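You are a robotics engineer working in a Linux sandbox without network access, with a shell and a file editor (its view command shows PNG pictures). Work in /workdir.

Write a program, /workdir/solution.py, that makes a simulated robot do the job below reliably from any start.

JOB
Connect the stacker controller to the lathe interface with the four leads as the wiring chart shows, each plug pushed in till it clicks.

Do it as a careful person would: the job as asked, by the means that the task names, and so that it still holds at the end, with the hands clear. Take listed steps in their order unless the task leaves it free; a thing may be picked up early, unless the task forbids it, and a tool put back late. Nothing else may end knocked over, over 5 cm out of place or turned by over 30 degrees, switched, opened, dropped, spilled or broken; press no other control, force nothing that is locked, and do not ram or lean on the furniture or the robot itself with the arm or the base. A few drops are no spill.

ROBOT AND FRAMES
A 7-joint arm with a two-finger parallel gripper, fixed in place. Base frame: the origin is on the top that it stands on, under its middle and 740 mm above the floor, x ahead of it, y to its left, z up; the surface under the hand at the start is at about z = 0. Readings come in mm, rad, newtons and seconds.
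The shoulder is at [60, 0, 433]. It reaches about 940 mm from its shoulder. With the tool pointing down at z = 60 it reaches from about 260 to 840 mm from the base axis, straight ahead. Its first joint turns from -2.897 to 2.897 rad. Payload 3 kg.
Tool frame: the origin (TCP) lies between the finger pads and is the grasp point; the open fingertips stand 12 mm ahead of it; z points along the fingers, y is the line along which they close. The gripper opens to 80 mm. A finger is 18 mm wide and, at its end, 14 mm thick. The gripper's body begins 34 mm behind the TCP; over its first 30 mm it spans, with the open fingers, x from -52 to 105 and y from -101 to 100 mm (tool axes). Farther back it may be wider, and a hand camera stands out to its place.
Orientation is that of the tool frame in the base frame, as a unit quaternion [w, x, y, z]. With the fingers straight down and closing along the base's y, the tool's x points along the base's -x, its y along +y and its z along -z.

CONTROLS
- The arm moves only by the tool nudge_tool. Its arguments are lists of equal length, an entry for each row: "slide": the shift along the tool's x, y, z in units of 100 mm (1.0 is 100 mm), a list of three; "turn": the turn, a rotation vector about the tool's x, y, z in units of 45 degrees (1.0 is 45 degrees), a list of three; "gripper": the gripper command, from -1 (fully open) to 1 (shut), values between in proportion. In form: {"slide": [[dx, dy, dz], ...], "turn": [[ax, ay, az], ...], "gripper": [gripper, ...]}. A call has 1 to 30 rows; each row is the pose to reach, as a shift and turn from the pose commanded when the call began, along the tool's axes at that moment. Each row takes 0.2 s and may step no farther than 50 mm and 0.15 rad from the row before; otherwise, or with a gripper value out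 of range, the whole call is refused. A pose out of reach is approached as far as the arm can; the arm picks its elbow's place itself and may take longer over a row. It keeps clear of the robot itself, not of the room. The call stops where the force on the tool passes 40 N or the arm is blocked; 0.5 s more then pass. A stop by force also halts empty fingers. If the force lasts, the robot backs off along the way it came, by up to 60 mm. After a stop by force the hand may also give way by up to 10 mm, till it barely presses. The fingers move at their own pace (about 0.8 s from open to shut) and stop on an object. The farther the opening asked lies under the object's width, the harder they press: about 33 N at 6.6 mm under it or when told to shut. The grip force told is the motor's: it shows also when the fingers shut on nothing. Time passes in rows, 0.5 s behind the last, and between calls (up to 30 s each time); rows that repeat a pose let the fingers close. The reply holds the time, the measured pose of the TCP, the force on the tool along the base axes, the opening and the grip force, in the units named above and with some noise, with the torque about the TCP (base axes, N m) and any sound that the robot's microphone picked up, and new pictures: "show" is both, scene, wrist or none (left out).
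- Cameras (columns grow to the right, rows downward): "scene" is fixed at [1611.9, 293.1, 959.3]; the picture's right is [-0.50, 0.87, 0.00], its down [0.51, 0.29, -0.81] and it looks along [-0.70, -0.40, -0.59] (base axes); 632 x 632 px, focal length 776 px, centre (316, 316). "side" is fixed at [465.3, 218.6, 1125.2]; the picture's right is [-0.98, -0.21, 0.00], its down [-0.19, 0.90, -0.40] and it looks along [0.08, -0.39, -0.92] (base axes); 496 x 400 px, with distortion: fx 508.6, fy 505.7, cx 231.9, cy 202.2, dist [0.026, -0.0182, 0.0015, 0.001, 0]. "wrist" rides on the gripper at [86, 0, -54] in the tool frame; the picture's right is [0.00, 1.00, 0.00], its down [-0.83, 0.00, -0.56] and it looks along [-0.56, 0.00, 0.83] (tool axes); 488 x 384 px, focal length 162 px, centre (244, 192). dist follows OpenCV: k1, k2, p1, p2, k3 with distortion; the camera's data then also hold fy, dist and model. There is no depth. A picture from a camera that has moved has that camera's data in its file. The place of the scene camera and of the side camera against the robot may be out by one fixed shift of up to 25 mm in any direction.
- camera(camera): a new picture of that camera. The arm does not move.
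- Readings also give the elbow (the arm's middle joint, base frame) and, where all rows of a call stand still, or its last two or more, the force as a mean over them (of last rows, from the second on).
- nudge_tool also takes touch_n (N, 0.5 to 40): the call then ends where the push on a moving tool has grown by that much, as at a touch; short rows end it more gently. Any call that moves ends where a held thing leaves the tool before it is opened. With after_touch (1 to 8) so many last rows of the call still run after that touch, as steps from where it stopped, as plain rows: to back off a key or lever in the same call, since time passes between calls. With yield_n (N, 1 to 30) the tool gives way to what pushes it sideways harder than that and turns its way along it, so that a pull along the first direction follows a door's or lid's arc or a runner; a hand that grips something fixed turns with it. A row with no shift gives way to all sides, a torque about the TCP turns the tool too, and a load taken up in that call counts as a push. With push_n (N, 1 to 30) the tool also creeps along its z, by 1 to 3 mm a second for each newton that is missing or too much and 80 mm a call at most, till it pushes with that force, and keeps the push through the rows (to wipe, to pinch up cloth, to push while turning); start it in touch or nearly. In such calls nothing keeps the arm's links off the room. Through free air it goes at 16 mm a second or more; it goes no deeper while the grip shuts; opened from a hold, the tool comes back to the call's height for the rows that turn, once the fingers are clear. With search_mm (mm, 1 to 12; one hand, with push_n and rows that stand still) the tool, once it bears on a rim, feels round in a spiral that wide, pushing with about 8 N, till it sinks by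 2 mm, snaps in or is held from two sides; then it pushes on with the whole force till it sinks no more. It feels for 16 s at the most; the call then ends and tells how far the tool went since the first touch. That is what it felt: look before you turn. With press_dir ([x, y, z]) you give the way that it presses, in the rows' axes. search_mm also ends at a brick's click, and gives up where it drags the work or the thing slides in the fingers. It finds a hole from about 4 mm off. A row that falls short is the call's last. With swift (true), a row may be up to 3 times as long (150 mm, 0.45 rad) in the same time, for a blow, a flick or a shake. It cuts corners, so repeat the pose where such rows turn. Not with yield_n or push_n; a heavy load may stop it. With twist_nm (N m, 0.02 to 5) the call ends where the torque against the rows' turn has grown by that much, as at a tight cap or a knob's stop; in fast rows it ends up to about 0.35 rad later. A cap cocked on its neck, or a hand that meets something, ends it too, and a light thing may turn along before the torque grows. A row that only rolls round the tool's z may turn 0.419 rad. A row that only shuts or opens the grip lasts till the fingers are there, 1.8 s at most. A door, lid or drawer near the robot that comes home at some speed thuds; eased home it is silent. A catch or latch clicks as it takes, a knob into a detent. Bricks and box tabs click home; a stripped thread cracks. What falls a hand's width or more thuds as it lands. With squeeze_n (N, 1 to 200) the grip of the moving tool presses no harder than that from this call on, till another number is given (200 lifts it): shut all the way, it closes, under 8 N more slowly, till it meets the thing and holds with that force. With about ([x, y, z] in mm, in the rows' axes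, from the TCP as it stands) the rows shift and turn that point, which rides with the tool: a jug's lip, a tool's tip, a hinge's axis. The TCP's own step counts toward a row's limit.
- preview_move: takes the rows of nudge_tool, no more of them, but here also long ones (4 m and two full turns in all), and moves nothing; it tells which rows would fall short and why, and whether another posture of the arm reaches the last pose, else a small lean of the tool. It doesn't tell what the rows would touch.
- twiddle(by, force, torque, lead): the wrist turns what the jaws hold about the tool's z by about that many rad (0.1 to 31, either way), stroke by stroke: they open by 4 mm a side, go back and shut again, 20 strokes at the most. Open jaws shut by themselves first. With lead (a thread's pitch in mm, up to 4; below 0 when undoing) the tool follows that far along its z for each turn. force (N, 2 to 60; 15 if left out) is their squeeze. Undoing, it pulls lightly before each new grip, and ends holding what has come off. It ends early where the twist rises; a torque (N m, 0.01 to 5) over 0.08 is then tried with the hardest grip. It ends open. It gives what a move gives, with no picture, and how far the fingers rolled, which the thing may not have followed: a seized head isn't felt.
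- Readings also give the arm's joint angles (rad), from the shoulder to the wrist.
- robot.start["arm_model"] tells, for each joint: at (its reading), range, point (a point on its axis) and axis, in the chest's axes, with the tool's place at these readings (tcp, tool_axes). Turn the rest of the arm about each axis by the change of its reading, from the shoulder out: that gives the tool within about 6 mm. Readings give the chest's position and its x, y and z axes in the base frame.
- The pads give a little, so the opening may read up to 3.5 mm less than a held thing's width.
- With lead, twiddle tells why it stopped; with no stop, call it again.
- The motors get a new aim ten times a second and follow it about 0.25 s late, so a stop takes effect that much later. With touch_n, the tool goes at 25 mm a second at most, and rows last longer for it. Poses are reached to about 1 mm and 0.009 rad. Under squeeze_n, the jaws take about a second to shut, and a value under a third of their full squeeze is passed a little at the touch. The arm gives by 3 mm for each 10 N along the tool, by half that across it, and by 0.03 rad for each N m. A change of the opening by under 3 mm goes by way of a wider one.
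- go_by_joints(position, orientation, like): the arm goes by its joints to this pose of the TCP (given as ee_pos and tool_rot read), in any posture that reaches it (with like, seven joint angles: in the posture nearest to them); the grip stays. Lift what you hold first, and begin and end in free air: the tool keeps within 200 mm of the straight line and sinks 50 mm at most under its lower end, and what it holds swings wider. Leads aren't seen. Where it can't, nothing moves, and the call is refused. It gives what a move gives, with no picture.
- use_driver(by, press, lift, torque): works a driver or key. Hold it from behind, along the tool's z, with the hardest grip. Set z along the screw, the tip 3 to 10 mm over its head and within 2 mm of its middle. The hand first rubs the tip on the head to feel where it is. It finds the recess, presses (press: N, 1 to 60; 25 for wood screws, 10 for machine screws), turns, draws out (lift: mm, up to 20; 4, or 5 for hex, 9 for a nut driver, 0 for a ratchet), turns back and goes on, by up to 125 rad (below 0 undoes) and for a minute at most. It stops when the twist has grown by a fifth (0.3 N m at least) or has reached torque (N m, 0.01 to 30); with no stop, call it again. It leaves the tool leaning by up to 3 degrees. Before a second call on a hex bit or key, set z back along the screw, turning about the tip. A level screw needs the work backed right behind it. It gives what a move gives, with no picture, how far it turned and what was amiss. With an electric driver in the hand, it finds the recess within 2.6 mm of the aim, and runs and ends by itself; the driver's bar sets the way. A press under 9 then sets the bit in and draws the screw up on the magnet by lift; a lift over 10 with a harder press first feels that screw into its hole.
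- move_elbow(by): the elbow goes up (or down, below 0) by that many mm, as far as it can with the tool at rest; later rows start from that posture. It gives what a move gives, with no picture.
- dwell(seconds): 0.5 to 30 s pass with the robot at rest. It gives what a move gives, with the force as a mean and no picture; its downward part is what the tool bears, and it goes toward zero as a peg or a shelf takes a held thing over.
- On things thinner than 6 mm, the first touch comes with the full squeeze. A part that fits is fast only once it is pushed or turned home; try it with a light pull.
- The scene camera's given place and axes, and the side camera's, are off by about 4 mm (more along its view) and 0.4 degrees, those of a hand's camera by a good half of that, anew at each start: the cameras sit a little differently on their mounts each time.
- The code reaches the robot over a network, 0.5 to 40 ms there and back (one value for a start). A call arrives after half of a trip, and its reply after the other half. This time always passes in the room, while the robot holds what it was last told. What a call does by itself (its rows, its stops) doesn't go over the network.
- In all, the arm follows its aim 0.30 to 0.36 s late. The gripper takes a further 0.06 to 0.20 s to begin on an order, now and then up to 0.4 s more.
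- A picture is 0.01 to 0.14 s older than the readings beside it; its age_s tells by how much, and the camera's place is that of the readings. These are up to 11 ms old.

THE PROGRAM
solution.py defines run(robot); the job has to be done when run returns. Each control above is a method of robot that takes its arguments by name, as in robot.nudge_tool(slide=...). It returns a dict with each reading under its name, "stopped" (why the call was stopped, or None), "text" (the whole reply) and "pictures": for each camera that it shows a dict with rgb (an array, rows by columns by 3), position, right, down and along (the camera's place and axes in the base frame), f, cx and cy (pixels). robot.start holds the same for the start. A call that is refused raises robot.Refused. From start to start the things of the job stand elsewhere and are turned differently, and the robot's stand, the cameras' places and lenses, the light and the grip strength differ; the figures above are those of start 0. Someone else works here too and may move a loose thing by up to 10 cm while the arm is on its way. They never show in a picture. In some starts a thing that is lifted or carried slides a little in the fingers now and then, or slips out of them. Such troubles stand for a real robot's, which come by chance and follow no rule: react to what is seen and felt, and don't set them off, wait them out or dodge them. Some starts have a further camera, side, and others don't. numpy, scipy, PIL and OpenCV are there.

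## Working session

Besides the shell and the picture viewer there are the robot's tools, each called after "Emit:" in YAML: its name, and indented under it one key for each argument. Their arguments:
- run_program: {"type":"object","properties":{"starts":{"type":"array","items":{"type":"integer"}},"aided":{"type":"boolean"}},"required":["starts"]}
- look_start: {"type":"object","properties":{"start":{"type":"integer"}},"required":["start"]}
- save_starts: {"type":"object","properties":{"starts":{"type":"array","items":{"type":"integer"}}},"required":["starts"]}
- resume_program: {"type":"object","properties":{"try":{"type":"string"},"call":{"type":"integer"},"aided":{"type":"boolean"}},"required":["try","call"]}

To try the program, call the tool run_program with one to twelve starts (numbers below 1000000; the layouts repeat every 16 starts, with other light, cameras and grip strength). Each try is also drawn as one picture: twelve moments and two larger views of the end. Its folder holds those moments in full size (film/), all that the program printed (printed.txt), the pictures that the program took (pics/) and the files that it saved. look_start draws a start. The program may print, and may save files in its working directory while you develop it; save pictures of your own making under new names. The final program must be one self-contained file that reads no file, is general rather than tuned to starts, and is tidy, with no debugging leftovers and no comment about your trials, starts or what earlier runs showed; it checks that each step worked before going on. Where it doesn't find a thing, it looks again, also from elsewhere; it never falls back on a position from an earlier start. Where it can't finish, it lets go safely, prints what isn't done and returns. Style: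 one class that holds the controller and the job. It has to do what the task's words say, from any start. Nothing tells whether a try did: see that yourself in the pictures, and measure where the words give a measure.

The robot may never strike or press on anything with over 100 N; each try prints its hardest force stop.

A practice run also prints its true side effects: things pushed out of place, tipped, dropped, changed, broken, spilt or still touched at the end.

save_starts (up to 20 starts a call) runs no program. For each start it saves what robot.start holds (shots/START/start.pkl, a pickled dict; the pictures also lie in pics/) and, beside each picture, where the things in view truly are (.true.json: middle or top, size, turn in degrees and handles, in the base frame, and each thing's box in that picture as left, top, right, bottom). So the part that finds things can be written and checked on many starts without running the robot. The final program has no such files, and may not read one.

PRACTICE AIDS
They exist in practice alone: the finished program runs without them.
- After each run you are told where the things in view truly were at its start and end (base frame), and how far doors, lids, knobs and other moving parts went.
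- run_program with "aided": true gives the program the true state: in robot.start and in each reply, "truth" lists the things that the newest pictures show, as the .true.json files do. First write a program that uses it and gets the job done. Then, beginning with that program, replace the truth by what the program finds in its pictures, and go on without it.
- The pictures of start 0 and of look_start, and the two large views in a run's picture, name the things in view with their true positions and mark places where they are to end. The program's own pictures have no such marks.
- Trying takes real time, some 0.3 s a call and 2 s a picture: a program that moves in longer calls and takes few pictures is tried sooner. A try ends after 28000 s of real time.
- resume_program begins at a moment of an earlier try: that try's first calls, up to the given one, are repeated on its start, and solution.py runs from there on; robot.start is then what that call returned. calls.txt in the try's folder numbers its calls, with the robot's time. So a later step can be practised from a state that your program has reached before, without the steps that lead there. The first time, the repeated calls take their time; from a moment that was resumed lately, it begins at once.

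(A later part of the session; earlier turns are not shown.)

```bash
cd /workdir && cat src/g_job.py
```

```text
# ---------------------------------------------------------------- the robot and its job

NOSE_LENGTH = PLUG_LENGTH - COLLAR_END
PUSH_STIFFNESS, HOME_FORCE, SNAG_FORCE = 2.1, 18.0, 5.0
SEATED_GAP, LOOSE_GAP = 2.3, 3.2
FAST, CARRY, SLOW = 40.0, 28.0, 10.0
TRAVEL_HEIGHTS = (95.0, 140.0, 200.0, 300.0)
MOST_STEPS = 36


class Setback(Exception):
    """A step did not work out."""


class Wirer:
    def __init__(self, robot):
        self.robot = robot
        self.arm = arm_of(robot.start)
        self.mount = np.zeros(6)
        self.width = PLUG_JAWS
        self.boxes, self.chart, self.bench, self.ports = [], None, None, []
        self.held = self.taken_at = None
        self.tugged = False
        self.tried = {colour: [] for colour in COLOURS}
        self.note(robot.start)

    # ------------------------------------------------------------ moving

    def note(self, reply):
        """Takes the measured pose over from a reply."""
        self.reply = reply
        self.tugged |= 'pop' in str(reply.get('heard'))
        if 'left the tool' in str(reply.get('stopped')):
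            self.held = self.taken_at = None
        self.axes = Rotation.from_quat(np.roll(reply['tool_rot'], -1)).as_matrix()
        self.joints, place = np.array(reply['joint angles']), np.array(reply['ee_pos'])
        self.pose = make_pose(place, place[2], bearing(self.axes[:, 1]) + np.pi / 2,
                              np.arctan2(self.axes[2, 0], -self.axes[2, 2]), np.arcsin(self.axes[2, 1]))

    def as_rows(self, poses):
        turns = Rotation.from_matrix(self.axes.T @ tool_axes(poses)).as_rotvec()
        return {'slide': ((poses[:, :3] - self.pose[:3]) @ self.axes / 100).tolist(),
                'turn': (turns / (np.pi / 4)).tolist(), 'gripper': [1 - self.width / 40] * len(poses)}

    def follow(self, rows, hold=0, **options):
        """Runs the rows. Returns whether a touch ended them, where one was asked for."""
        rows = np.vstack([rows] + [rows[-1]] * hold)
        for part in np.array_split(rows, -(-len(rows) // 22)):
            self.note(self.robot.nudge_tool(**self.as_rows(part), **options))
            if self.reply['stopped'] and options:
                return True
            if self.reply['stopped'] or 'out of reach' in self.reply['text']:
                raise Setback(f"the arm fell short: {self.reply['stopped'] or 'out of reach'}")
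        return False

    def move(self, goal, step=SLOW, hold=0, **options):
        return self.follow(line(self.pose, goal, step), hold, **options)

    def stay(self, rows=3, **options):
        still = [[0.0, 0.0, 0.0]] * rows
        self.note(self.robot.nudge_tool(slide=still, turn=still, gripper=[1 - self.width / 40] * rows, **options))
        if self.reply['stopped'] and not options:
            raise Setback(f"the hand was stopped: {self.reply['stopped']}")

    def settle(self, goal):
        """Goes the last bit to the goal and corrects what is left."""
        for _ in range(3):
            self.move(goal, hold=1)
            if np.linalg.norm(self.pose[:3] - goal[:3]) < 0.7:
                return

    def set_jaws(self, width):
        self.width = width
        self.stay()
        return self.reply['opening']

    def things(self):
        """The boxes, the chart and the seated plugs as obstacles."""
        found = [upright_block(at_height(box.middle, 0), box.facing, BOX_DEPTH, BOX_WIDTH, BOX_HEIGHT)
                 for box in self.boxes]
        if self.chart:
            right, up = chart_axes(self.chart.facing)
            corner = self.chart.foot + 8 * level(self.chart.facing) - (CHART_WIDTH / 2 + 15) * right
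            found.append(block(corner, [right, up, np.cross(up, right)], [CHART_WIDTH + 30, CHART_LENGTH + 15, 180]))
        return found + [upright_block(at_height(port.hole, 0), port.facing, -50, 16, SOCKET_Z + 8)
                        for port in self.ports if port.seated]

    def obstacles(self):
        return ROBOT_BLOCKS + self.things()

    def routes(self, start, goal, step):
        """Ways from start to goal, up, across and down, that are clear of everything."""
        obstacles = self.obstacles()
        needed = min(clearance(np.array([start, goal]), obstacles).min() - 2, 8)
        for height in TRAVEL_HEIGHTS:
            for bulge in (0, 70):
                across = line(raised(start, height), raised(goal, height), step, bulge)
                rows = np.vstack([line(start, raised(start, height), step / 2), across,
                                  line(raised(goal, height), goal, step / 2)])
                if clearance(across, obstacles).min() > 15 and clearance(rows, obstacles).min() > needed:
                    yield rows

    def suits(self, rows):
        """Whether the arm can follow the rows from its present posture."""
        now = ease_along(self.arm, self.joints, [self.pose], self.things())
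        return ease_along(self.arm, self.joints, rows, self.things()) > np.clip(now - 0.02, 0, 0.07)

    def glide(self, goal, step=FAST, then=()):
        """Goes to the goal in rows if the arm's posture suits them and the rows that are to follow."""
        for rows in self.routes(self.pose, goal, step):
            if self.suits([*rows, *then]):
                self.follow(rows, hold=1)
                return True
        return False

    def way_up(self, height):
        """Rows that lift the hand to this height, if need be on a slant, or None."""
        obstacles = self.obstacles()
        needed = min(clearance(self.pose, obstacles) - 2, 8)
        for step in fan((80, 160)):
            rows = line(self.pose, raised(stepped(self.pose, step), height), FAST / 2)
            if clearance(rows, obstacles).min() > needed and self.suits(rows):
                return rows
        return None

    def swing(self, goal, then=()):
        """Goes over the goal by the joints, into a posture that suits the rows to follow, and down to it."""
        obstacles = self.obstacles()
        for height, out in ((160, 0), (240, 0), (160, 90), (240, 90), (320, 120)):
            over = raised(stepped(goal, out * level(bearing(goal[:3] - SHOULDER))), height)
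            descent = line(over, goal, FAST / 2)
            if reach_margin(over) < -10 or clearance(descent, obstacles).min() < 2:
                continue
            posture, rise = best_posture(self.arm, np.array([over, *descent, *then]), self.things()), self.way_up(height)
            if posture is None or rise is None:
                continue
            joints = step_toward(self.arm, self.joints, rise[-1], 20)[0]
            path = [forward(self.arm, q) for q in np.linspace(joints, posture, 20)]
            if all(hand_clearance(at.place, at.axes, obstacles) > 25 and at.place[2] > height - 45 for at in path):
                self.follow(rise)
                turn = np.roll(Rotation.from_matrix(tool_axes(over)).as_quat(), 1)
                try:
                    reply = self.robot.go_by_joints(position=over[:3].tolist(), orientation=turn.tolist(), like=posture.tolist())
                except self.robot.Refused:
                    continue
                self.note(reply)
                if reply['stopped']:
                    raise Setback(f"the arm was stopped: {reply['stopped']}")
                self.move(goal, FAST / 2, hold=1)
                return True
        return False

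    def reach(self, goal, then=()):
        """Takes the empty hand to the goal. Returns False, and stays, where there is no clear way."""
        if reach_margin(goal, TIGHT_SPAN) < -10 or clearance(goal, self.obstacles()) < 2:
            return False
        return self.glide(goal, FAST, then) or self.swing(goal, then)

    def travel(self, goals):
        """Takes the empty hand to the first of the goals that it can reach."""
        if not any(self.reach(goal) for goal in goals):
            raise Setback('no clear way to where the hand has to go')

    # ------------------------------------------------------------ looking

    def look(self):
        return remounted(make_view(self.robot.camera(camera='wrist')['pictures']['wrist']), self.mount)

    def look_down(self, point, z, heading, lean=34):
        """A picture of the table from over the point, or from as near there as the arm gets."""
        out = level(bearing(point - SHOULDER))
        span = (point - SHOULDER) @ out
        point = point + (np.clip(span, 370, 700) - span) * out
        self.travel([make_pose(point + d * out, z, heading, np.radians(lean)) for d in (0, 40, -40, 80, -80, 130, -130)])
        return self.look()

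    def find_leads_area(self, scene):
        area = find_work_area(scene)
        for azimuth in np.radians([0, 60, 120, -60, -120]):
            if not area:
                area = find_work_area(self.look_down(SHOULDER + 450 * level(azimuth), 340, azimuth - np.pi / 2))
        if not area:
            raise Setback('the leads were not found')
        return area

    def find_boxes(self, area, facing):
        """The two rows of sockets beside the leads, roughly."""
        views = []
        for z, out in ((200, 50), (150, -20)):
            for along in (-130, 180):
                point = area.middle + along * area.along + out * level(facing)
                views.append(self.look_down(point, z, facing + np.pi))
            rows = find_socket_rows(views, area.middle - 150 * level(facing), facing)
            if rows:
                return rows
        return []

    def measure_boxes(self):
        """Fits the boxes and the camera's mount to close pictures, and returns one of each box's face."""
        views, faces = [], {}
        for aside in (0, 30, -30):
            for box in self.boxes:
                middle, out = box.middle + aside * box_across(box), level(box.facing)
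                self.travel([make_pose(middle + 40 * out + d * box_across(box), z, box.facing, 0)
                             for z in (130, 160) for d in (0, -40, 40)])
                views.append(self.look())
            for i, box in reversed(list(enumerate(self.boxes))):
                middle, out = box.middle + aside * box_across(box), level(box.facing)
                self.travel([make_pose(middle + d * out, z, box.facing + np.pi + np.radians(turn), np.radians(lean))
                             for d, z, lean in ((130, 62, 50), (130, 90, 42), (105, 100, 34)) for turn in (0, 25, -25)])
                views.append(self.look())
                faces[i] = views[-1]
            fit = fit_boxes(views, self.boxes)
            if fit and fit.spread < 0.45:
                self.mount, self.boxes = fit.mount, fit.boxes
                return [remounted(faces[i], self.mount) for i in range(2)]
        raise Setback('the sockets could not be measured')

    def look_for_chart(self, turn):
        facing, middle = bearing(self.bench.out), self.bench.middle + 10 * turn * self.bench.along
        if self.chart:
            facing, middle = self.chart.facing, self.chart.foot + 80 * chart_axes(self.chart.facing)[0]
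        self.travel([make_pose(middle + d * level(facing + t), 170, facing + t + np.pi, np.radians(lean))
                     for lean in (60, 50) for d in (170, 230, 300) for t in np.radians([turn, turn + 20, turn + 40, turn - 30])])
        return self.look()

    def read_chart(self, scene, faces):
        """Lists the eight sockets with the colour that belongs in each."""
        labels = [socket_words(face, box) for face, box in zip(faces, self.boxes)]
        colours, likeness = np.zeros((4, 4)), np.zeros((2, 4, 4))
        sightings = [(scene, self.chart)] if self.chart else []
        for turn in (15, 45, -15):
            view = self.look_for_chart(turn)
            chart = find_chart(view, self.bench.middle, bearing(self.bench.out))
            if chart:
                self.chart = chart
                sightings.append((view, chart))
            for seen_in, seen in sightings:
                bars, words = chart_rows(seen_in, seen)
                colours += bars
                likeness += [[[word_likeness(word, label) for label in row] for word in words] for row in labels]
            sightings = []
            lathe = int(np.argmax([scores.max(axis=1).sum() for scores in likeness]))
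            (tints, tint_lead), (names, name_lead) = best_pairing(colours), best_pairing(likeness[lathe])
            if tint_lead > 0.5 and name_lead > 0.25:
                break
        if min(tint_lead, name_lead) < 0.1:
            raise Setback('the wiring chart could not be read')
        for row in range(4):
            for side, box, k in (('stacker', self.boxes[1 - lathe], row), ('lathe', self.boxes[lathe], names[row])):
                self.ports.append(Record(colour=list(COLOURS)[tints[row]], side=side, hole=sockets_of(box)[k],
                                         facing=box.facing, roll=0.0, seated=False, grip=None, pressed_again=False))

    def survey(self):
        scene = make_view(self.robot.start['pictures']['scene'])
        area = self.find_leads_area(scene)
        side = np.cross(UP, area.along)
        facing = bearing(side * np.sign(side @ (scene.place - area.middle)))
        self.chart = find_chart(scene, area.middle, facing)
        self.boxes = self.find_boxes(area, facing) or self.find_boxes(area, facing + np.pi)
        if not self.boxes:
            raise Setback('the boxes were not found')
        self.boxes.sort(key=lambda box: np.linalg.norm(box.middle))
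        faces = self.measure_boxes()
        near, far = (at_height(box.middle, 0) for box in self.boxes)
        self.bench = Record(middle=(near + far) / 2, along=unit(far - near),
                            out=unit(level(self.boxes[0].facing) + level(self.boxes[1].facing)))
        self.read_chart(scene, faces)

    def colour_maps(self, view, grid):
        """Each lead's colour on a grid over the table, without what stands on it."""
        shown = ~hidden(view.place, grid, self.things())
        return {colour: sample(view, image, grid) * shown for colour, image in colour_images(view.rgb).items()}

    def leads_in(self, views):
        """The leads that still have a free end, as these views show them."""
        bench, leads = self.bench, []
        grid = plane_grid(bench.middle + 220 * bench.out + PLUG_RADIUS * UP, bench.along,
                          np.cross(UP, bench.along), 1300, 680, MAP_STEP)
        maps = [self.colour_maps(view, grid) for view in views]
        tops = {colour: np.max([m[colour] for m in maps], axis=0) for colour in COLOURS}
        nearest = np.argmin([np.linalg.norm(grid - view.place, axis=2) for view in views], axis=0)
        steepest = {colour: np.choose(nearest, [m[colour] for m in maps]) for colour in COLOURS}
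        plugged = {port.colour for port in self.ports if port.seated}
        shown = {colour: steepest[colour] if colour in plugged else tops[colour] for colour in COLOURS}
        for colour in COLOURS:
            ports, seated = ([port for port in self.ports if port.colour == colour and port.seated == state]
                             for state in (False, True))
            if ports:
                plugs = distinct([plug for m in maps for plug in find_plugs(m[colour], grid) if plug.score > 0.9])
                others = set(COLOURS) - {colour}
                leads.append(Record(colour=colour, ports=ports, seated=seated, own=covered(tops, grid, {colour}, 0.25),
                                    others=covered(shown, grid, others), fixed=covered(shown, grid, others & plugged),
                                    ends=free_ends(tops[colour], grid, plugs[:len(ports)], seated)))
        return leads

    def see_leads(self):
        """Looks the table over, and again from nearer where a plug does not show or lies among plugged leads."""
        bench, heading = self.bench, bearing(-self.bench.out)
        places = [bench.middle + along * bench.along + 310 * bench.out for along in (-170, 180)]
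        places.sort(key=lambda place: np.linalg.norm(place - self.pose[:3]))
        views = [self.look_down(place, 215, heading, 28) for place in places]
        leads = self.leads_in(views)
        unclear = [end.rear for lead in sorted(leads, key=lambda lead: not lead.seated) for end in lead.ends
                   if not end.seen or finger_gap(lead.fixed, plug_grasp(end, LEANS[0]), PLUG_JAWS) < 5]
        unclear += [bench.middle + 400 * bench.out for lead in leads if not lead.ends]
        for point in unclear[:2]:
            with suppress(Setback):
                views.append(self.look_down(point + 60 * bench.out, 160, heading, 28))
        return self.leads_in(views) if unclear else leads

    # ------------------------------------------------------------ handling a lead

    def aim(self, plan):
        """Looks from just over the planned grasp. Returns the corrected grasp, and the plug if it is one."""
        colour, spot, view, plug = plan.lead.colour, plan.spot, self.look(), None
        right = level(spot.heading - np.pi / 2)
        grid = plane_grid(at_height(spot.point, spot.radius), right, level(spot.heading), 140, 140, MAP_STEP)
        tops = self.colour_maps(view, grid)
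        if plan.port:
            near = [p for p in distinct(find_plugs(tops[colour], grid))
                    if np.linalg.norm(p.rear - plan.plug.rear) < 25 and p.axis @ plan.plug.axis > 0.8]
            plug = near and fit_plug(view, colour, near[0], (5, 5, 0.2))
            if not plug:
                raise Setback(f'the {colour} plug is not where it was seen')
            grasp = plug_grasp(plug, plan.grasp[4])
        else:
            profile = tops[colour][32:39, 25:46].mean(axis=0)
            if profile.max() < 0.25:
                raise Setback(f'the {colour} lead is not where it was seen')
            grasp = stepped(plan.grasp, MAP_STEP * (np.median(np.flatnonzero(profile > profile.max() / 2)) - 10) * right)
        gap = finger_gap(covered(tops, grid, set(COLOURS) - {colour}), grasp, plan.jaws)
        if clearance(grasp, self.obstacles()) < 1 or (gap < -1.5 and not plan.crowded):
            raise Setback(f'there is no room for the fingers at the {colour} lead')
        return grasp, plug

    def take(self, plan):
        """Lowers the fingers to the table and, unless they are to sweep the lead along, shuts them on it."""
        grasp, plug = self.aim(plan)
        self.width = plan.jaws
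        self.settle(shifted(grasp, up=17))
        touched = self.move(grasp, step=3, hold=1, touch_n=3)
        if self.pose[2] > grasp[2] + (5 if plan.jaws == PLUG_JAWS and not plan.port else 2):
            raise Setback('the fingers landed on something')
        if touched or self.pose[2] < grasp[2] - 0.4:
            self.move(shifted(self.pose, up=0.8), hold=1)
        least, most = (0.8, 5.5) if plan.spot.link else (10, 15)
        if plan.jaws and not least < self.set_jaws(0) < most:
            raise Setback(f'the fingers did not get hold of the {plan.lead.colour} lead')
        self.taken_at = self.pose
        if plug:
            rear, axis = (plug.rear - self.pose[:3]) @ self.axes, plug.axis @ self.axes
            self.held = Record(rear=rear * [1, 0, 1], axis=unit(axis * [1, 0, 1]))

    def carry(self, rows):
        """Takes the held lead along the rows. Where it catches on something, the hand goes back."""
        if not self.follow(rows, hold=1, touch_n=SNAG_FORCE):
            return
        if self.taken_at is None:
            raise Setback('the lead slipped out of the fingers')
        self.tugged = True
        done = np.linalg.norm((rows - self.pose) * np.repeat([1, 100], 3), axis=1).argmin()
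        self.follow(through(self.pose, rows[:max(done, 1)][::-1][:3], CARRY))
        raise Setback('the lead caught on something')

    def held_plug(self):
        if not self.held:
            raise Setback('the plug slipped out of the fingers')
        return Record(rear=self.pose[:3] + self.axes @ self.held.rear, axis=self.axes @ self.held.axis)

    def measure_held(self, colour):
        """Sees whether the plug has shifted in the fingers."""
        plug = fit_plug(self.look(), colour, self.held_plug(), (6, 0.05, 0.002))
        if not plug:
            raise Setback(f'the {colour} plug does not sit right in the fingers')
        self.held = Record(rear=(plug.rear - self.pose[:3]) @ self.axes, axis=plug.axis @ self.axes)

    def let_go(self):
        """Lays down what the hand holds where it is, opens the fingers and rises."""
        if self.taken_at is not None:
            with suppress(Setback):
                self.move(np.r_[self.pose[:2], self.taken_at[2] + 1, self.pose[3:]], step=4, touch_n=3)
        self.held = self.taken_at = None
        self.set_jaws(max(self.width, self.reply['opening'] + 9))
        self.move(raised(self.pose, min(self.pose[2] + 40, 95)))
        self.width = PLUG_JAWS

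    def depth_in(self, port):
        plug = self.held_plug()
        return (port.hole - plug.rear - PLUG_LENGTH * plug.axis) @ level(port.facing)

    def push(self, way):
        """Moves on by this much along the held plug. Returns whether it clicked."""
        self.move(stepped(self.pose, way * self.held_plug().axis), step=2, hold=2)
        return bool(self.reply.get('heard'))

    def push_force(self):
        return -np.dot(self.reply.get('mean force', self.reply['ft_force']), self.held_plug().axis)

    def enter(self, port):
        """Brings the plug's nose into the socket, feeling for the hole where it meets the rim."""
        for rise in (0, 6, -6):
            self.settle(pose_for_plug(self.held, port, -4, rise))
            self.push(9)
            if self.depth_in(port) < 2:
                self.stay(push_n=9, search_mm=5, press_dir=self.held.axis.tolist())
            if self.depth_in(port) > 2:
                return
            self.push(-9)
        raise Setback(f'the {port.colour} plug did not enter its socket')

    def push_home(self, port):
        """Pushes the plug in till it clicks or is at its stop. Returns whether it did."""
        clicked = False
        for force in (HOME_FORCE, 1.5 * HOME_FORCE):
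            if not clicked:
                clicked = self.push(NOSE_LENGTH - self.depth_in(port) + (force - self.push_force()) / PUSH_STIFFNESS)
        self.push(1 - self.push_force() / PUSH_STIFFNESS)
        return clicked or self.depth_in(port) > NOSE_LENGTH - 1.5

    def leave_plug(self):
        self.held = self.taken_at = None
        self.set_jaws(PLUG_JAWS)
        self.move(shifted(self.pose, ahead=-8, up=40))

    def carry_out(self, plan):
        self.take(plan)
        self.carry(through(self.pose, plan.stops, CARRY))
        if not plan.port:
            self.let_go()
            return
        port = plan.port
        port.roll = plan.stops[-1, 5]
        self.measure_held(port.colour)
        if clearance(pose_for_plug(self.held, port, NOSE_LENGTH), self.obstacles()) < 2:
            raise Setback(f'the {port.colour} plug has slid too far in the fingers')
        self.enter(port)
        if not self.push_home(port):
            raise Setback(f'the {port.colour} plug did not click')
        port.seated, port.grip, port.pressed_again = True, self.held, False
        self.leave_plug()

    def press_again(self, port, gap):
        """Takes hold of a plug that stands this far out of its socket and pushes it home."""
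        grasp = pose_for_plug(port.grip, port, NOSE_LENGTH - gap)
        above = shifted(grasp, ahead=-8, up=40)
        if not self.reach(above, then=through(above, [grasp, shifted(grasp, ahead=gap + NOSE_LENGTH)], SLOW)):
            raise Setback(f'the hand cannot get to the {port.colour} plug in its socket')
        self.settle(shifted(grasp, up=20))
        if self.move(grasp, step=4, hold=1, touch_n=4) or not 10 < self.set_jaws(0) < 15:
            raise Setback(f'the fingers did not get hold of the {port.colour} plug in its socket')
        self.held, port.pressed_again = port.grip, True
        self.push_home(port)
        self.leave_plug()

    def recover(self):
        """Puts back what the hand still holds and rises."""
        if self.reply['opening'] < 0.8:
            self.held = self.taken_at = None
        with suppress(Setback):
            if self.taken_at is not None and np.linalg.norm(self.pose[:2] - self.taken_at[:2]) > 10:
                if self.held and any(self.depth_in(port) > -25 for port in self.ports):
                    self.move(shifted(self.pose, ahead=-25), step=4)
                ways = self.routes(self.pose, shifted(self.taken_at, up=25), CARRY)
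                for rows in islice(filter(self.suits, ways), 1):
                    self.carry(rows)
        with suppress(Setback):
            self.let_go()

    # ------------------------------------------------------------ the job

    def gaps_at(self, box):
        """The box's ports that should hold a plug, each with how far it stands out, or None where none shows."""
        out = level(box.facing)
        ports = [port for port in self.ports if port.seated and np.linalg.norm(port.hole - box.middle) < BOX_WIDTH / 2]
        gaps = [None] * len(ports)
        for aside, z in ((0, 135), (45, 150), (-45, 150)):
            if None in gaps:
                view = self.look_down(box.middle + 110 * out + aside * box_across(box), z, box.facing + np.pi, 30)
                gaps = [gap_at(view, port) if gap is None else gap for port, gap in zip(ports, gaps)]
        return zip(ports, gaps)

    def check_seats(self):
        """Looks at the plugs that were pushed home and sees to loose ones. Returns whether all were in order."""
        in_order = True
        for box in self.boxes:
            for port, gap in self.gaps_at(box):
                if gap is None:
                    port.seated = in_order = False
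                elif gap > (LOOSE_GAP if port.pressed_again else SEATED_GAP):
                    self.press_again(port, gap)
                    in_order = False
        self.tugged = not in_order
        return in_order

    def step(self):
        """Looks at the leads and carries out the best plan that the arm can follow."""
        obstacles = self.obstacles()
        plans = [plan for lead in self.see_leads() for plan in plan_for(lead, self.tried[lead.colour], self.bench, obstacles)]
        for plan in sorted(plans, key=lambda plan: plan.cost):
            tried, above = self.tried[plan.lead.colour], shifted(plan.grasp, up=40)
            home = [shifted(plan.stops[-1], ahead=STAGE_GAP + 2 * NOSE_LENGTH)] if plan.port else []
            plan.begun = self.reach(above, then=through(above, [plan.grasp, *plan.stops, *home], FAST))
            tried.append(plan)
            if plan.begun:
                self.carry_out(plan)
                if plan.port:
                    tried.clear()
                return
        raise Setback('none of the free plugs can be got hold of')

    def work(self):
        """Does the job. Returns whether every plug was seen to be home at the end."""
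        self.survey()
        for _ in range(MOST_STEPS):
            try:
                if not (self.tugged or all(port.seated for port in self.ports)):
                    self.step()
                elif self.check_seats() and all(port.seated for port in self.ports):
                    return True
            except Setback as setback:
                print(f'Trying again: {setback}.')
                self.recover()
        return False
```

```bash
cd /workdir && cat src/e_room.py src/e_sarm.py src/d_leads.py
```

```text
# ---------------------------------------------------------------- poses, and the room that the hand needs
# A pose is [x, y, z, heading, lean, roll]: the TCP, the bearing of the hand's camera side, how far
# the fingers lean that way from straight down, and how far the hand is rolled over to its left.

WRIST_MIDDLE, WRIST_SWING = np.radians(228), np.radians(160)
EASY_SPAN, TIGHT_SPAN = 215.0, 165.0
ROW_TURN = 0.11


def make_pose(point, z, heading, lean, roll=0.0):
    """The pose over a point, with the heading counted in the way that the wrist can turn to it."""
    middle = bearing(point - SHOULDER) + WRIST_MIDDLE
    return np.stack(np.broadcast_arrays(point[..., 0], point[..., 1], z, middle + wrap(heading - middle), lean, roll), -1)


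def stepped(pose, step):
    return pose + np.concatenate([step, np.zeros_like(step)], axis=-1)


def shifted(pose, ahead=0.0, up=0.0, left=0.0):
    return stepped(pose, ahead * level(pose[3]) + left * level(pose[3] + np.pi / 2) + up * UP)


def raised(pose, z):
    return np.r_[pose[:2], max(pose[2], z), pose[3:]]


def tool_axes(pose):
    ahead, lean, roll = level(pose[..., 3]), pose[..., 4:5], pose[..., 5:]
    up = UP * np.cos(roll) + np.cross(UP, ahead) * np.sin(roll)
    x = ahead * np.cos(lean) + up * np.sin(lean)
    z = ahead * np.sin(lean) - up * np.cos(lean)
    return np.stack([x, np.cross(z, x), z], axis=-1)


def line(start, goal, step, bulge=0.0):
    """Rows that lead from start to goal, bowed away from the robot by bulge."""
    way = goal - start
    count = max((np.linalg.norm(way[:3]) + np.pi * bulge) / step, np.linalg.norm(way[3:]) / ROW_TURN)
    shares = np.linspace(0, 1, int(count) + 2)[1:, None]
    rows = start + shares * way
    rows[:, :3] += bulge * np.sin(np.pi * shares) * level(bearing((start + goal)[:3] / 2 - SHOULDER))
    return rows


def through(start, stops, step):
    """Rows that lead from start through all the stops."""
    return np.vstack([line(a, b, step) for a, b in zip([start, *stops], stops)])


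def shell_points(*ranges):
    """Points on the surface of a block, given as (from, to, count) along each axis."""
    points = np.stack(np.meshgrid(*[np.linspace(*r) for r in ranges]), axis=-1).reshape(-1, 3)
    return points[((points == points.min(axis=0)) | (points == points.max(axis=0))).any(axis=1)]


HAND_POINTS = np.vstack([shell_points((-9, 9, 2), (-28, 28, 5), (-24, 12, 3)),
                         shell_points((-31, 31, 4), (-101, 101, 13), (-100, -34, 3)),
                         shell_points((-52, -40, 2), (-20, 20, 3), (-95, -45, 2)),
                         shell_points((50, 99, 3), (-22, 22, 3), (-90, -46, 2)),
                         shell_points((-55, 55, 3), (-55, 55, 3), (-260, -130, 3))])


def block(corner, axes, size, rim=0.0):
    """An obstacle that spans size along the three axes from its corner, and a rounded rim more."""
    axes, half = np.column_stack(axes), np.array(size) / 2
    return Record(middle=corner + axes @ half, axes=axes, half=half, rim=rim)


def upright_block(foot, facing, depth, width, height):
    """An obstacle behind the middle of its front lower edge; with a depth below 0, before it."""
    across = level(facing + np.pi / 2)
    return block(foot - across * width / 2, [-np.sign(depth) * level(facing), across, UP], [abs(depth), width, height])


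ROBOT_BLOCKS = [block(np.array([-160, -130, 0]), np.eye(3), [320, 350, 100]),
                block(np.array([-40, 0, 0]), np.eye(3), [100, 0, 450], rim=78),
                block(np.array([-45, 130, 0]), np.eye(3), [90, 90, 1100])]


def distance_to(points, obstacles):
    """How far the points are from the nearest obstacle; below 0 inside one."""
    nearest = np.full(points.shape[:-1], np.inf)
    for obstacle in obstacles:
        out = np.abs((points - obstacle.middle) @ obstacle.axes) - obstacle.half
        away = np.linalg.norm(np.maximum(out, 0), axis=-1) + np.minimum(out.max(axis=-1), 0)
        nearest = np.minimum(nearest, away - obstacle.rim)
    return nearest


def hand_clearance(places, axes, obstacles):
    return distance_to(places[..., None, :] + HAND_POINTS @ np.swapaxes(axes, -1, -2), obstacles).min(axis=-1)


def clearance(poses, obstacles):
    return hand_clearance(poses[..., :3], tool_axes(poses), obstacles)


def reach_margin(poses, nearest=EASY_SPAN):
    """Roughly how far the poses lie inside the arm's reach and the wrist's swing."""
    z = tool_axes(poses)[..., 2]
    to_shoulder = SHOULDER - (poses[..., :3] - 210 * z)
    along = (to_shoulder * z).sum(axis=-1)
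    span = np.hypot(np.sqrt((to_shoulder ** 2).sum(axis=-1) - along ** 2) - 88, along)
    swing = np.abs(poses[..., 3] - bearing(poses[..., :3] - SHOULDER) - WRIST_MIDDLE)
    return np.min([span - nearest, 705 - span, 200 * (WRIST_SWING - swing)], axis=0)


def hidden(eye, points, obstacles):
    """Which points the obstacles hide from the eye."""
    found = np.zeros(points.shape[:-1], bool)
    for obstacle in obstacles:
        start, way = (eye - obstacle.middle) @ obstacle.axes, (points - eye) @ obstacle.axes + 1e-9
        first, second = (-obstacle.half - 4 - start) / way, (obstacle.half + 4 - start) / way
        enter, leave = np.minimum(first, second).max(axis=-1), np.maximum(first, second).min(axis=-1)
        found |= (enter < leave) & (enter < 1) & (leave > 0)
    return found


# ---------------------------------------------------------------- the arm's postures

WRIST_RADIUS = 63.0


def arm_of(start):
    """The arm's joint axes and tool, in the base frame, at the readings of the start."""
    model, chest, origin = start['arm_model'], np.array(start['chest axes']), np.array(start['chest position'])
    axes = np.array(model['axis']) @ chest
    return Record(at=np.array(model['at']), limits=np.transpose(model['range']),
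                  points=np.array(model['point']) @ chest + origin, axes=axes / np.linalg.norm(axes, axis=1)[:, None],
                  tcp=model['tcp'] @ chest + origin, tool=(model['tool_axes'] @ chest).T)


def forward(arm, joints):
    """The tool's place and axes, the Jacobian (in m and rad) and two points in the wrist at these joint angles."""
    turn, shift, points, axes = np.eye(3), np.zeros(3), [], []
    turns = Rotation.from_rotvec(arm.axes * (joints - arm.at)[:, None]).as_matrix()
    for point, axis, own in zip(arm.points, arm.axes, turns):
        points.append(turn @ point + shift)
        axes.append(turn @ axis)
        turn = turn @ own
        shift = points[-1] - turn @ point
    place = turn @ arm.tcp + shift
    return Record(place=place, axes=turn @ arm.tool, wrist=[points[5], points[5] + 65 * axes[5]],
                  jacobian=np.vstack([np.cross(axes, place - points).T / 1000, np.transpose(axes)]))


def step_toward(arm, joints, pose, count, weights=1.0):
    """Least-motion steps of the joints toward the pose. Gives the joints, the wrist and whether they get there."""
    axes = tool_axes(pose)
    for _ in range(count):
        now = forward(arm, joints)
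        miss = np.r_[(pose[:3] - now.place) / 1000, Rotation.from_matrix(axes @ now.axes.T).as_rotvec()]
        jacobian = now.jacobian * weights
        step = jacobian.T @ np.linalg.solve(jacobian @ jacobian.T + 1e-5 * np.eye(6), miss)
        joints = joints + step / max(1, np.abs(step).max() / 0.4)
        if np.abs(step).max() < 0.02:
            return joints, now.wrist, True
    return joints, now.wrist, False


def ease_along(arm, joints, rows, things):
    """How far the arm stays from its joints' ends, sudden swings, a flat elbow and the things along the rows."""
    ease, wrists = 1.0, []
    for row in rows:
        before, (joints, wrist, arrived) = joints, step_toward(arm, joints, row, 5)
        wrists.append(wrist)
        ease = min(ease, *(joints - arm.limits[0]), *(arm.limits[1] - joints), joints[3] - 0.5, 3 - joints[3],
                   0.45 - np.abs(joints - before).max(), 1.1 - abs(joints[2]), 1 if arrived else -1)
        if ease < 0:
            return ease
    return min(ease, (distance_to(np.array(wrists), things).min() - WRIST_RADIUS) / 150)


def best_posture(arm, rows, things):
    """The joint angles at the first row from which all the rows are easiest to follow, or None."""
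    azimuth, best = bearing(rows[0, :3] - SHOULDER), (0, None)
    for swivel in (0.3, 0.0, 0.6, -0.3, -0.6):
        for roll in (0.0, -1.5, 1.5):
            seed = [azimuth - 0.6 * swivel, 0.5, swivel, 2.2, roll, 0.7, np.pi + azimuth - rows[0, 3] - 0.8 * roll]
            joints, _, arrived = step_toward(arm, np.array(seed), rows[0], 25, np.arange(7) != 2)
            ease = ease_along(arm, joints, rows, things) if arrived else 0
            if ease > 0.17:
                return joints
            best = max(best, (ease, joints), key=lambda option: option[0])
    return best[1] if best[0] > 0.02 else None


# ---------------------------------------------------------------- plugs and leads

# Places along a plug, counted from where its cable enters.
TAPER_END, COLOUR_END, COLLAR_END, PLUG_LENGTH = 10.0, 32.0, 41.0, 53.0
PLUG_RADIUS, TAIL_RADIUS, CABLE_RADIUS = 7.0, 3.3, 2.25
CABLE_LENGTH, LINK = 520.0, 20.0
MAP_STEP = 2.0
FRONT_POINTS = 11


def plug_radius(along):
    return np.interp(along, [0, TAPER_END], [TAIL_RADIUS, PLUG_RADIUS])


def plug_template(angle):
    """Weights that give about 1 on a plug's coloured part lying at this angle in a map."""
    grid = plane_grid(0 * UP, level(0), level(np.pi / 2), 64, 64, MAP_STEP)
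    along, aside = grid @ level(angle) + 18, np.abs(grid @ level(angle + np.pi / 2))
    edge = aside - plug_radius(along)
    parts = [(1.0, (along > 3) & (along < 31) & (edge < -0.5)),
             (-0.6, (along > -8) & (along < 31) & (edge > 3) & (aside < 15)),
             (-0.6, (along > 36) & (along < 48) & (aside < 8)),
             (0.25, (along > -12) & (along < 0) & (aside < 3))]
    return sum(weight * part / part.sum() for weight, part in parts).astype(np.float32)


PLUG_ANGLES = np.radians(np.arange(0, 360, 7.5))
PLUG_TEMPLATES = [plug_template(angle) for angle in PLUG_ANGLES]


def find_plugs(top, grid):
    """Plugs in one colour's map of the table, as rear end, direction and score."""
    top = np.minimum(top / 0.75, 1)
    thick = cv2.GaussianBlur(top, (0, 0), 4.5 / MAP_STEP)
    padded = np.pad(top, 24)
    turn = bearing(grid[0, 1] - grid[0, 0])
    plugs = []
    for _ in range(8):
        r, c = np.unravel_index(thick.argmax(), thick.shape)
        if thick[r, c] < 0.45:
            break
        scores = np.array([cv2.matchTemplate(padded[r:r + 49, c:c + 49], template, cv2.TM_CCORR)
                           for template in PLUG_TEMPLATES])
        i, dr, dc = np.unravel_index(scores.argmax(), scores.shape)
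        middle = grid[np.clip(r + dr - 8, 0, len(grid) - 1), np.clip(c + dc - 8, 0, grid.shape[1] - 1)]
        axis = level(PLUG_ANGLES[i] + turn)
        if scores.max() > 0.62:
            plugs.append(Record(rear=middle - 20 * axis, axis=axis, score=scores.max()))
        cv2.circle(thick, (int(c), int(r)), int(18 / MAP_STEP), 0, -1)
    return plugs


def plug_middle(plug):
    return plug.rear + 18 * plug.axis


def distinct(plugs):
    """The plugs without second sightings of the same one, the clearest first."""
    kept = []
    for plug in sorted(plugs, key=lambda p: -p.score):
        if all(np.linalg.norm(plug_middle(plug) - plug_middle(other)) > 24 for other in kept):
            kept.append(plug)
    return kept


def outline_points(plug, eye):
    """Points on the outline of a plug's coloured part as seen from the eye, and their outward steps."""
    sight = eye - plug_middle(plug)
    toward = unit(sight - (sight @ plug.axis) * plug.axis)
    aside = np.cross(plug.axis, toward)
    along = np.r_[2.5:8.6:1.5, 12:29.1:1.5]
    sides = [(plug.rear + s * plug.axis + sign * plug_radius(s) * aside, sign * aside)
             for s in along for sign in (1, -1)]
    front = [(plug.rear + COLOUR_END * plug.axis + PLUG_RADIUS * (np.cos(a) * toward + np.sin(a) * aside),
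              plug.axis) for a in np.radians(np.linspace(-50, 50, FRONT_POINTS))]
    return np.array(sides + front).transpose(1, 0, 2)


def tint_image(view, colour):
    """The colour's share of each pixel, in proportion to how much of the pixel it covers."""
    rgb = view.rgb.astype(np.float32)
    hue = COLOURS[colour][0]
    return (0.866 * (rgb[..., 0] - rgb[..., 1]) * np.cos(hue)
            + ((rgb[..., 0] + rgb[..., 1]) / 2 - rgb[..., 2]) * np.sin(hue)).astype(np.float32)


def fit_plug(view, colour, guess, slack):
    """Fits a plug to its colour's outline, in the plane of the guess. Slack holds how far it may be
    from the guess: along and aside in mm, and in yaw. Returns None where the outline isn't there."""
    frame = np.array([guess.axis, unit(np.cross(UP, guess.axis))])
    tint = tint_image(view, colour)

    def moved(x):
        axis = unit(np.array([1, x[2]]) @ frame)
        return Record(rear=plug_middle(guess) + x[:2] @ frame - 18 * axis, axis=axis)

    def edges(plug, reach):
        points, steps = outline_points(plug, view.place)
        offsets = np.arange(-reach, reach + 0.01, 0.1)
        profile = sample(view, tint, points[:, None] + offsets[:, None] * steps[:, None])
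        fall = -ndimage.gaussian_filter1d(profile, 5, axis=1, order=1, mode='nearest')
        index = fall.argmax(axis=1)
        good = (fall.max(axis=1) > max(0.25 * np.median(fall.max(axis=1)), 0.2)) & (abs(offsets[index]) < reach - 0.5)
        normals = project(view, points + steps) - project(view, points)
        return (project(view, points + offsets[index, None] * steps),
                normals / np.linalg.norm(normals, axis=1, keepdims=True) * good[:, None])

    def misses(x):
        return ((project(view, outline_points(moved(x), view.place)[0]) - pixels) * normals).sum(axis=1) / 0.5

    x = np.zeros(3)
    for reach in (7.0, 4.0, 2.5):
        pixels, normals = edges(moved(x), reach)
        x = least_squares(lambda x: np.r_[np.arcsinh(misses(x)), x / slack], x, x_scale=slack).x
    off = np.where(normals.any(axis=1), np.abs(misses(x)), np.inf)
    return moved(x) if np.median(off[-FRONT_POINTS:]) < 2.5 and np.quantile(off[:-FRONT_POINTS], 0.35) < 5 else None


def gap_at(view, port):
    """How far the plug in a socket stands out from where it is home, or None where none shows."""
    out = level(port.facing)
    for guess in (0, 7):
        plug = fit_plug(view, port.colour, Record(rear=port.hole + (COLLAR_END + guess) * out, axis=-out), (8, 2, 0.05))
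        if plug:
            return (plug.rear - port.hole) @ out - COLLAR_END
    return None


def trace_cable(top, grid, starts, headings, length):
    """The smooth line of this length that follows a colour's map best, from one of these starts."""
    image = np.minimum(cv2.GaussianBlur(top, (0, 0), 1) / 0.4, 1)
    frame = np.array([grid[1, 0] - grid[0, 0], grid[0, 1] - grid[0, 0]]).T / MAP_STEP ** 2
    lines, scores, turns = starts[:, None], np.zeros(len(starts)), np.radians(np.arange(-40, 41, 4))
    for _ in range(int(length / LINK)):
        headings = (headings[:, None] + turns).ravel()
        lines = np.repeat(lines, len(turns), axis=0)
        probes = lines[:, -1] + np.linspace(LINK / 4, LINK, 4)[:, None, None] * level(headings)
        seen = ndimage.map_coordinates(image, np.moveaxis((probes - grid[0, 0]) @ frame, -1, 0), order=1)
        scores = (scores[:, None] - 0.7 * turns ** 2).ravel() + seen.mean(axis=0)
        order = np.argsort(-scores)
        cells = np.c_[probes[-1, order, :2] / 3, headings[order] / 0.2].round()
        kept = order[np.sort(np.unique(cells, axis=0, return_index=True)[1])[:250]]
        lines, scores, headings = np.hstack([lines, probes[-1][:, None]])[kept], scores[kept], headings[kept]
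    return lines[0]
```

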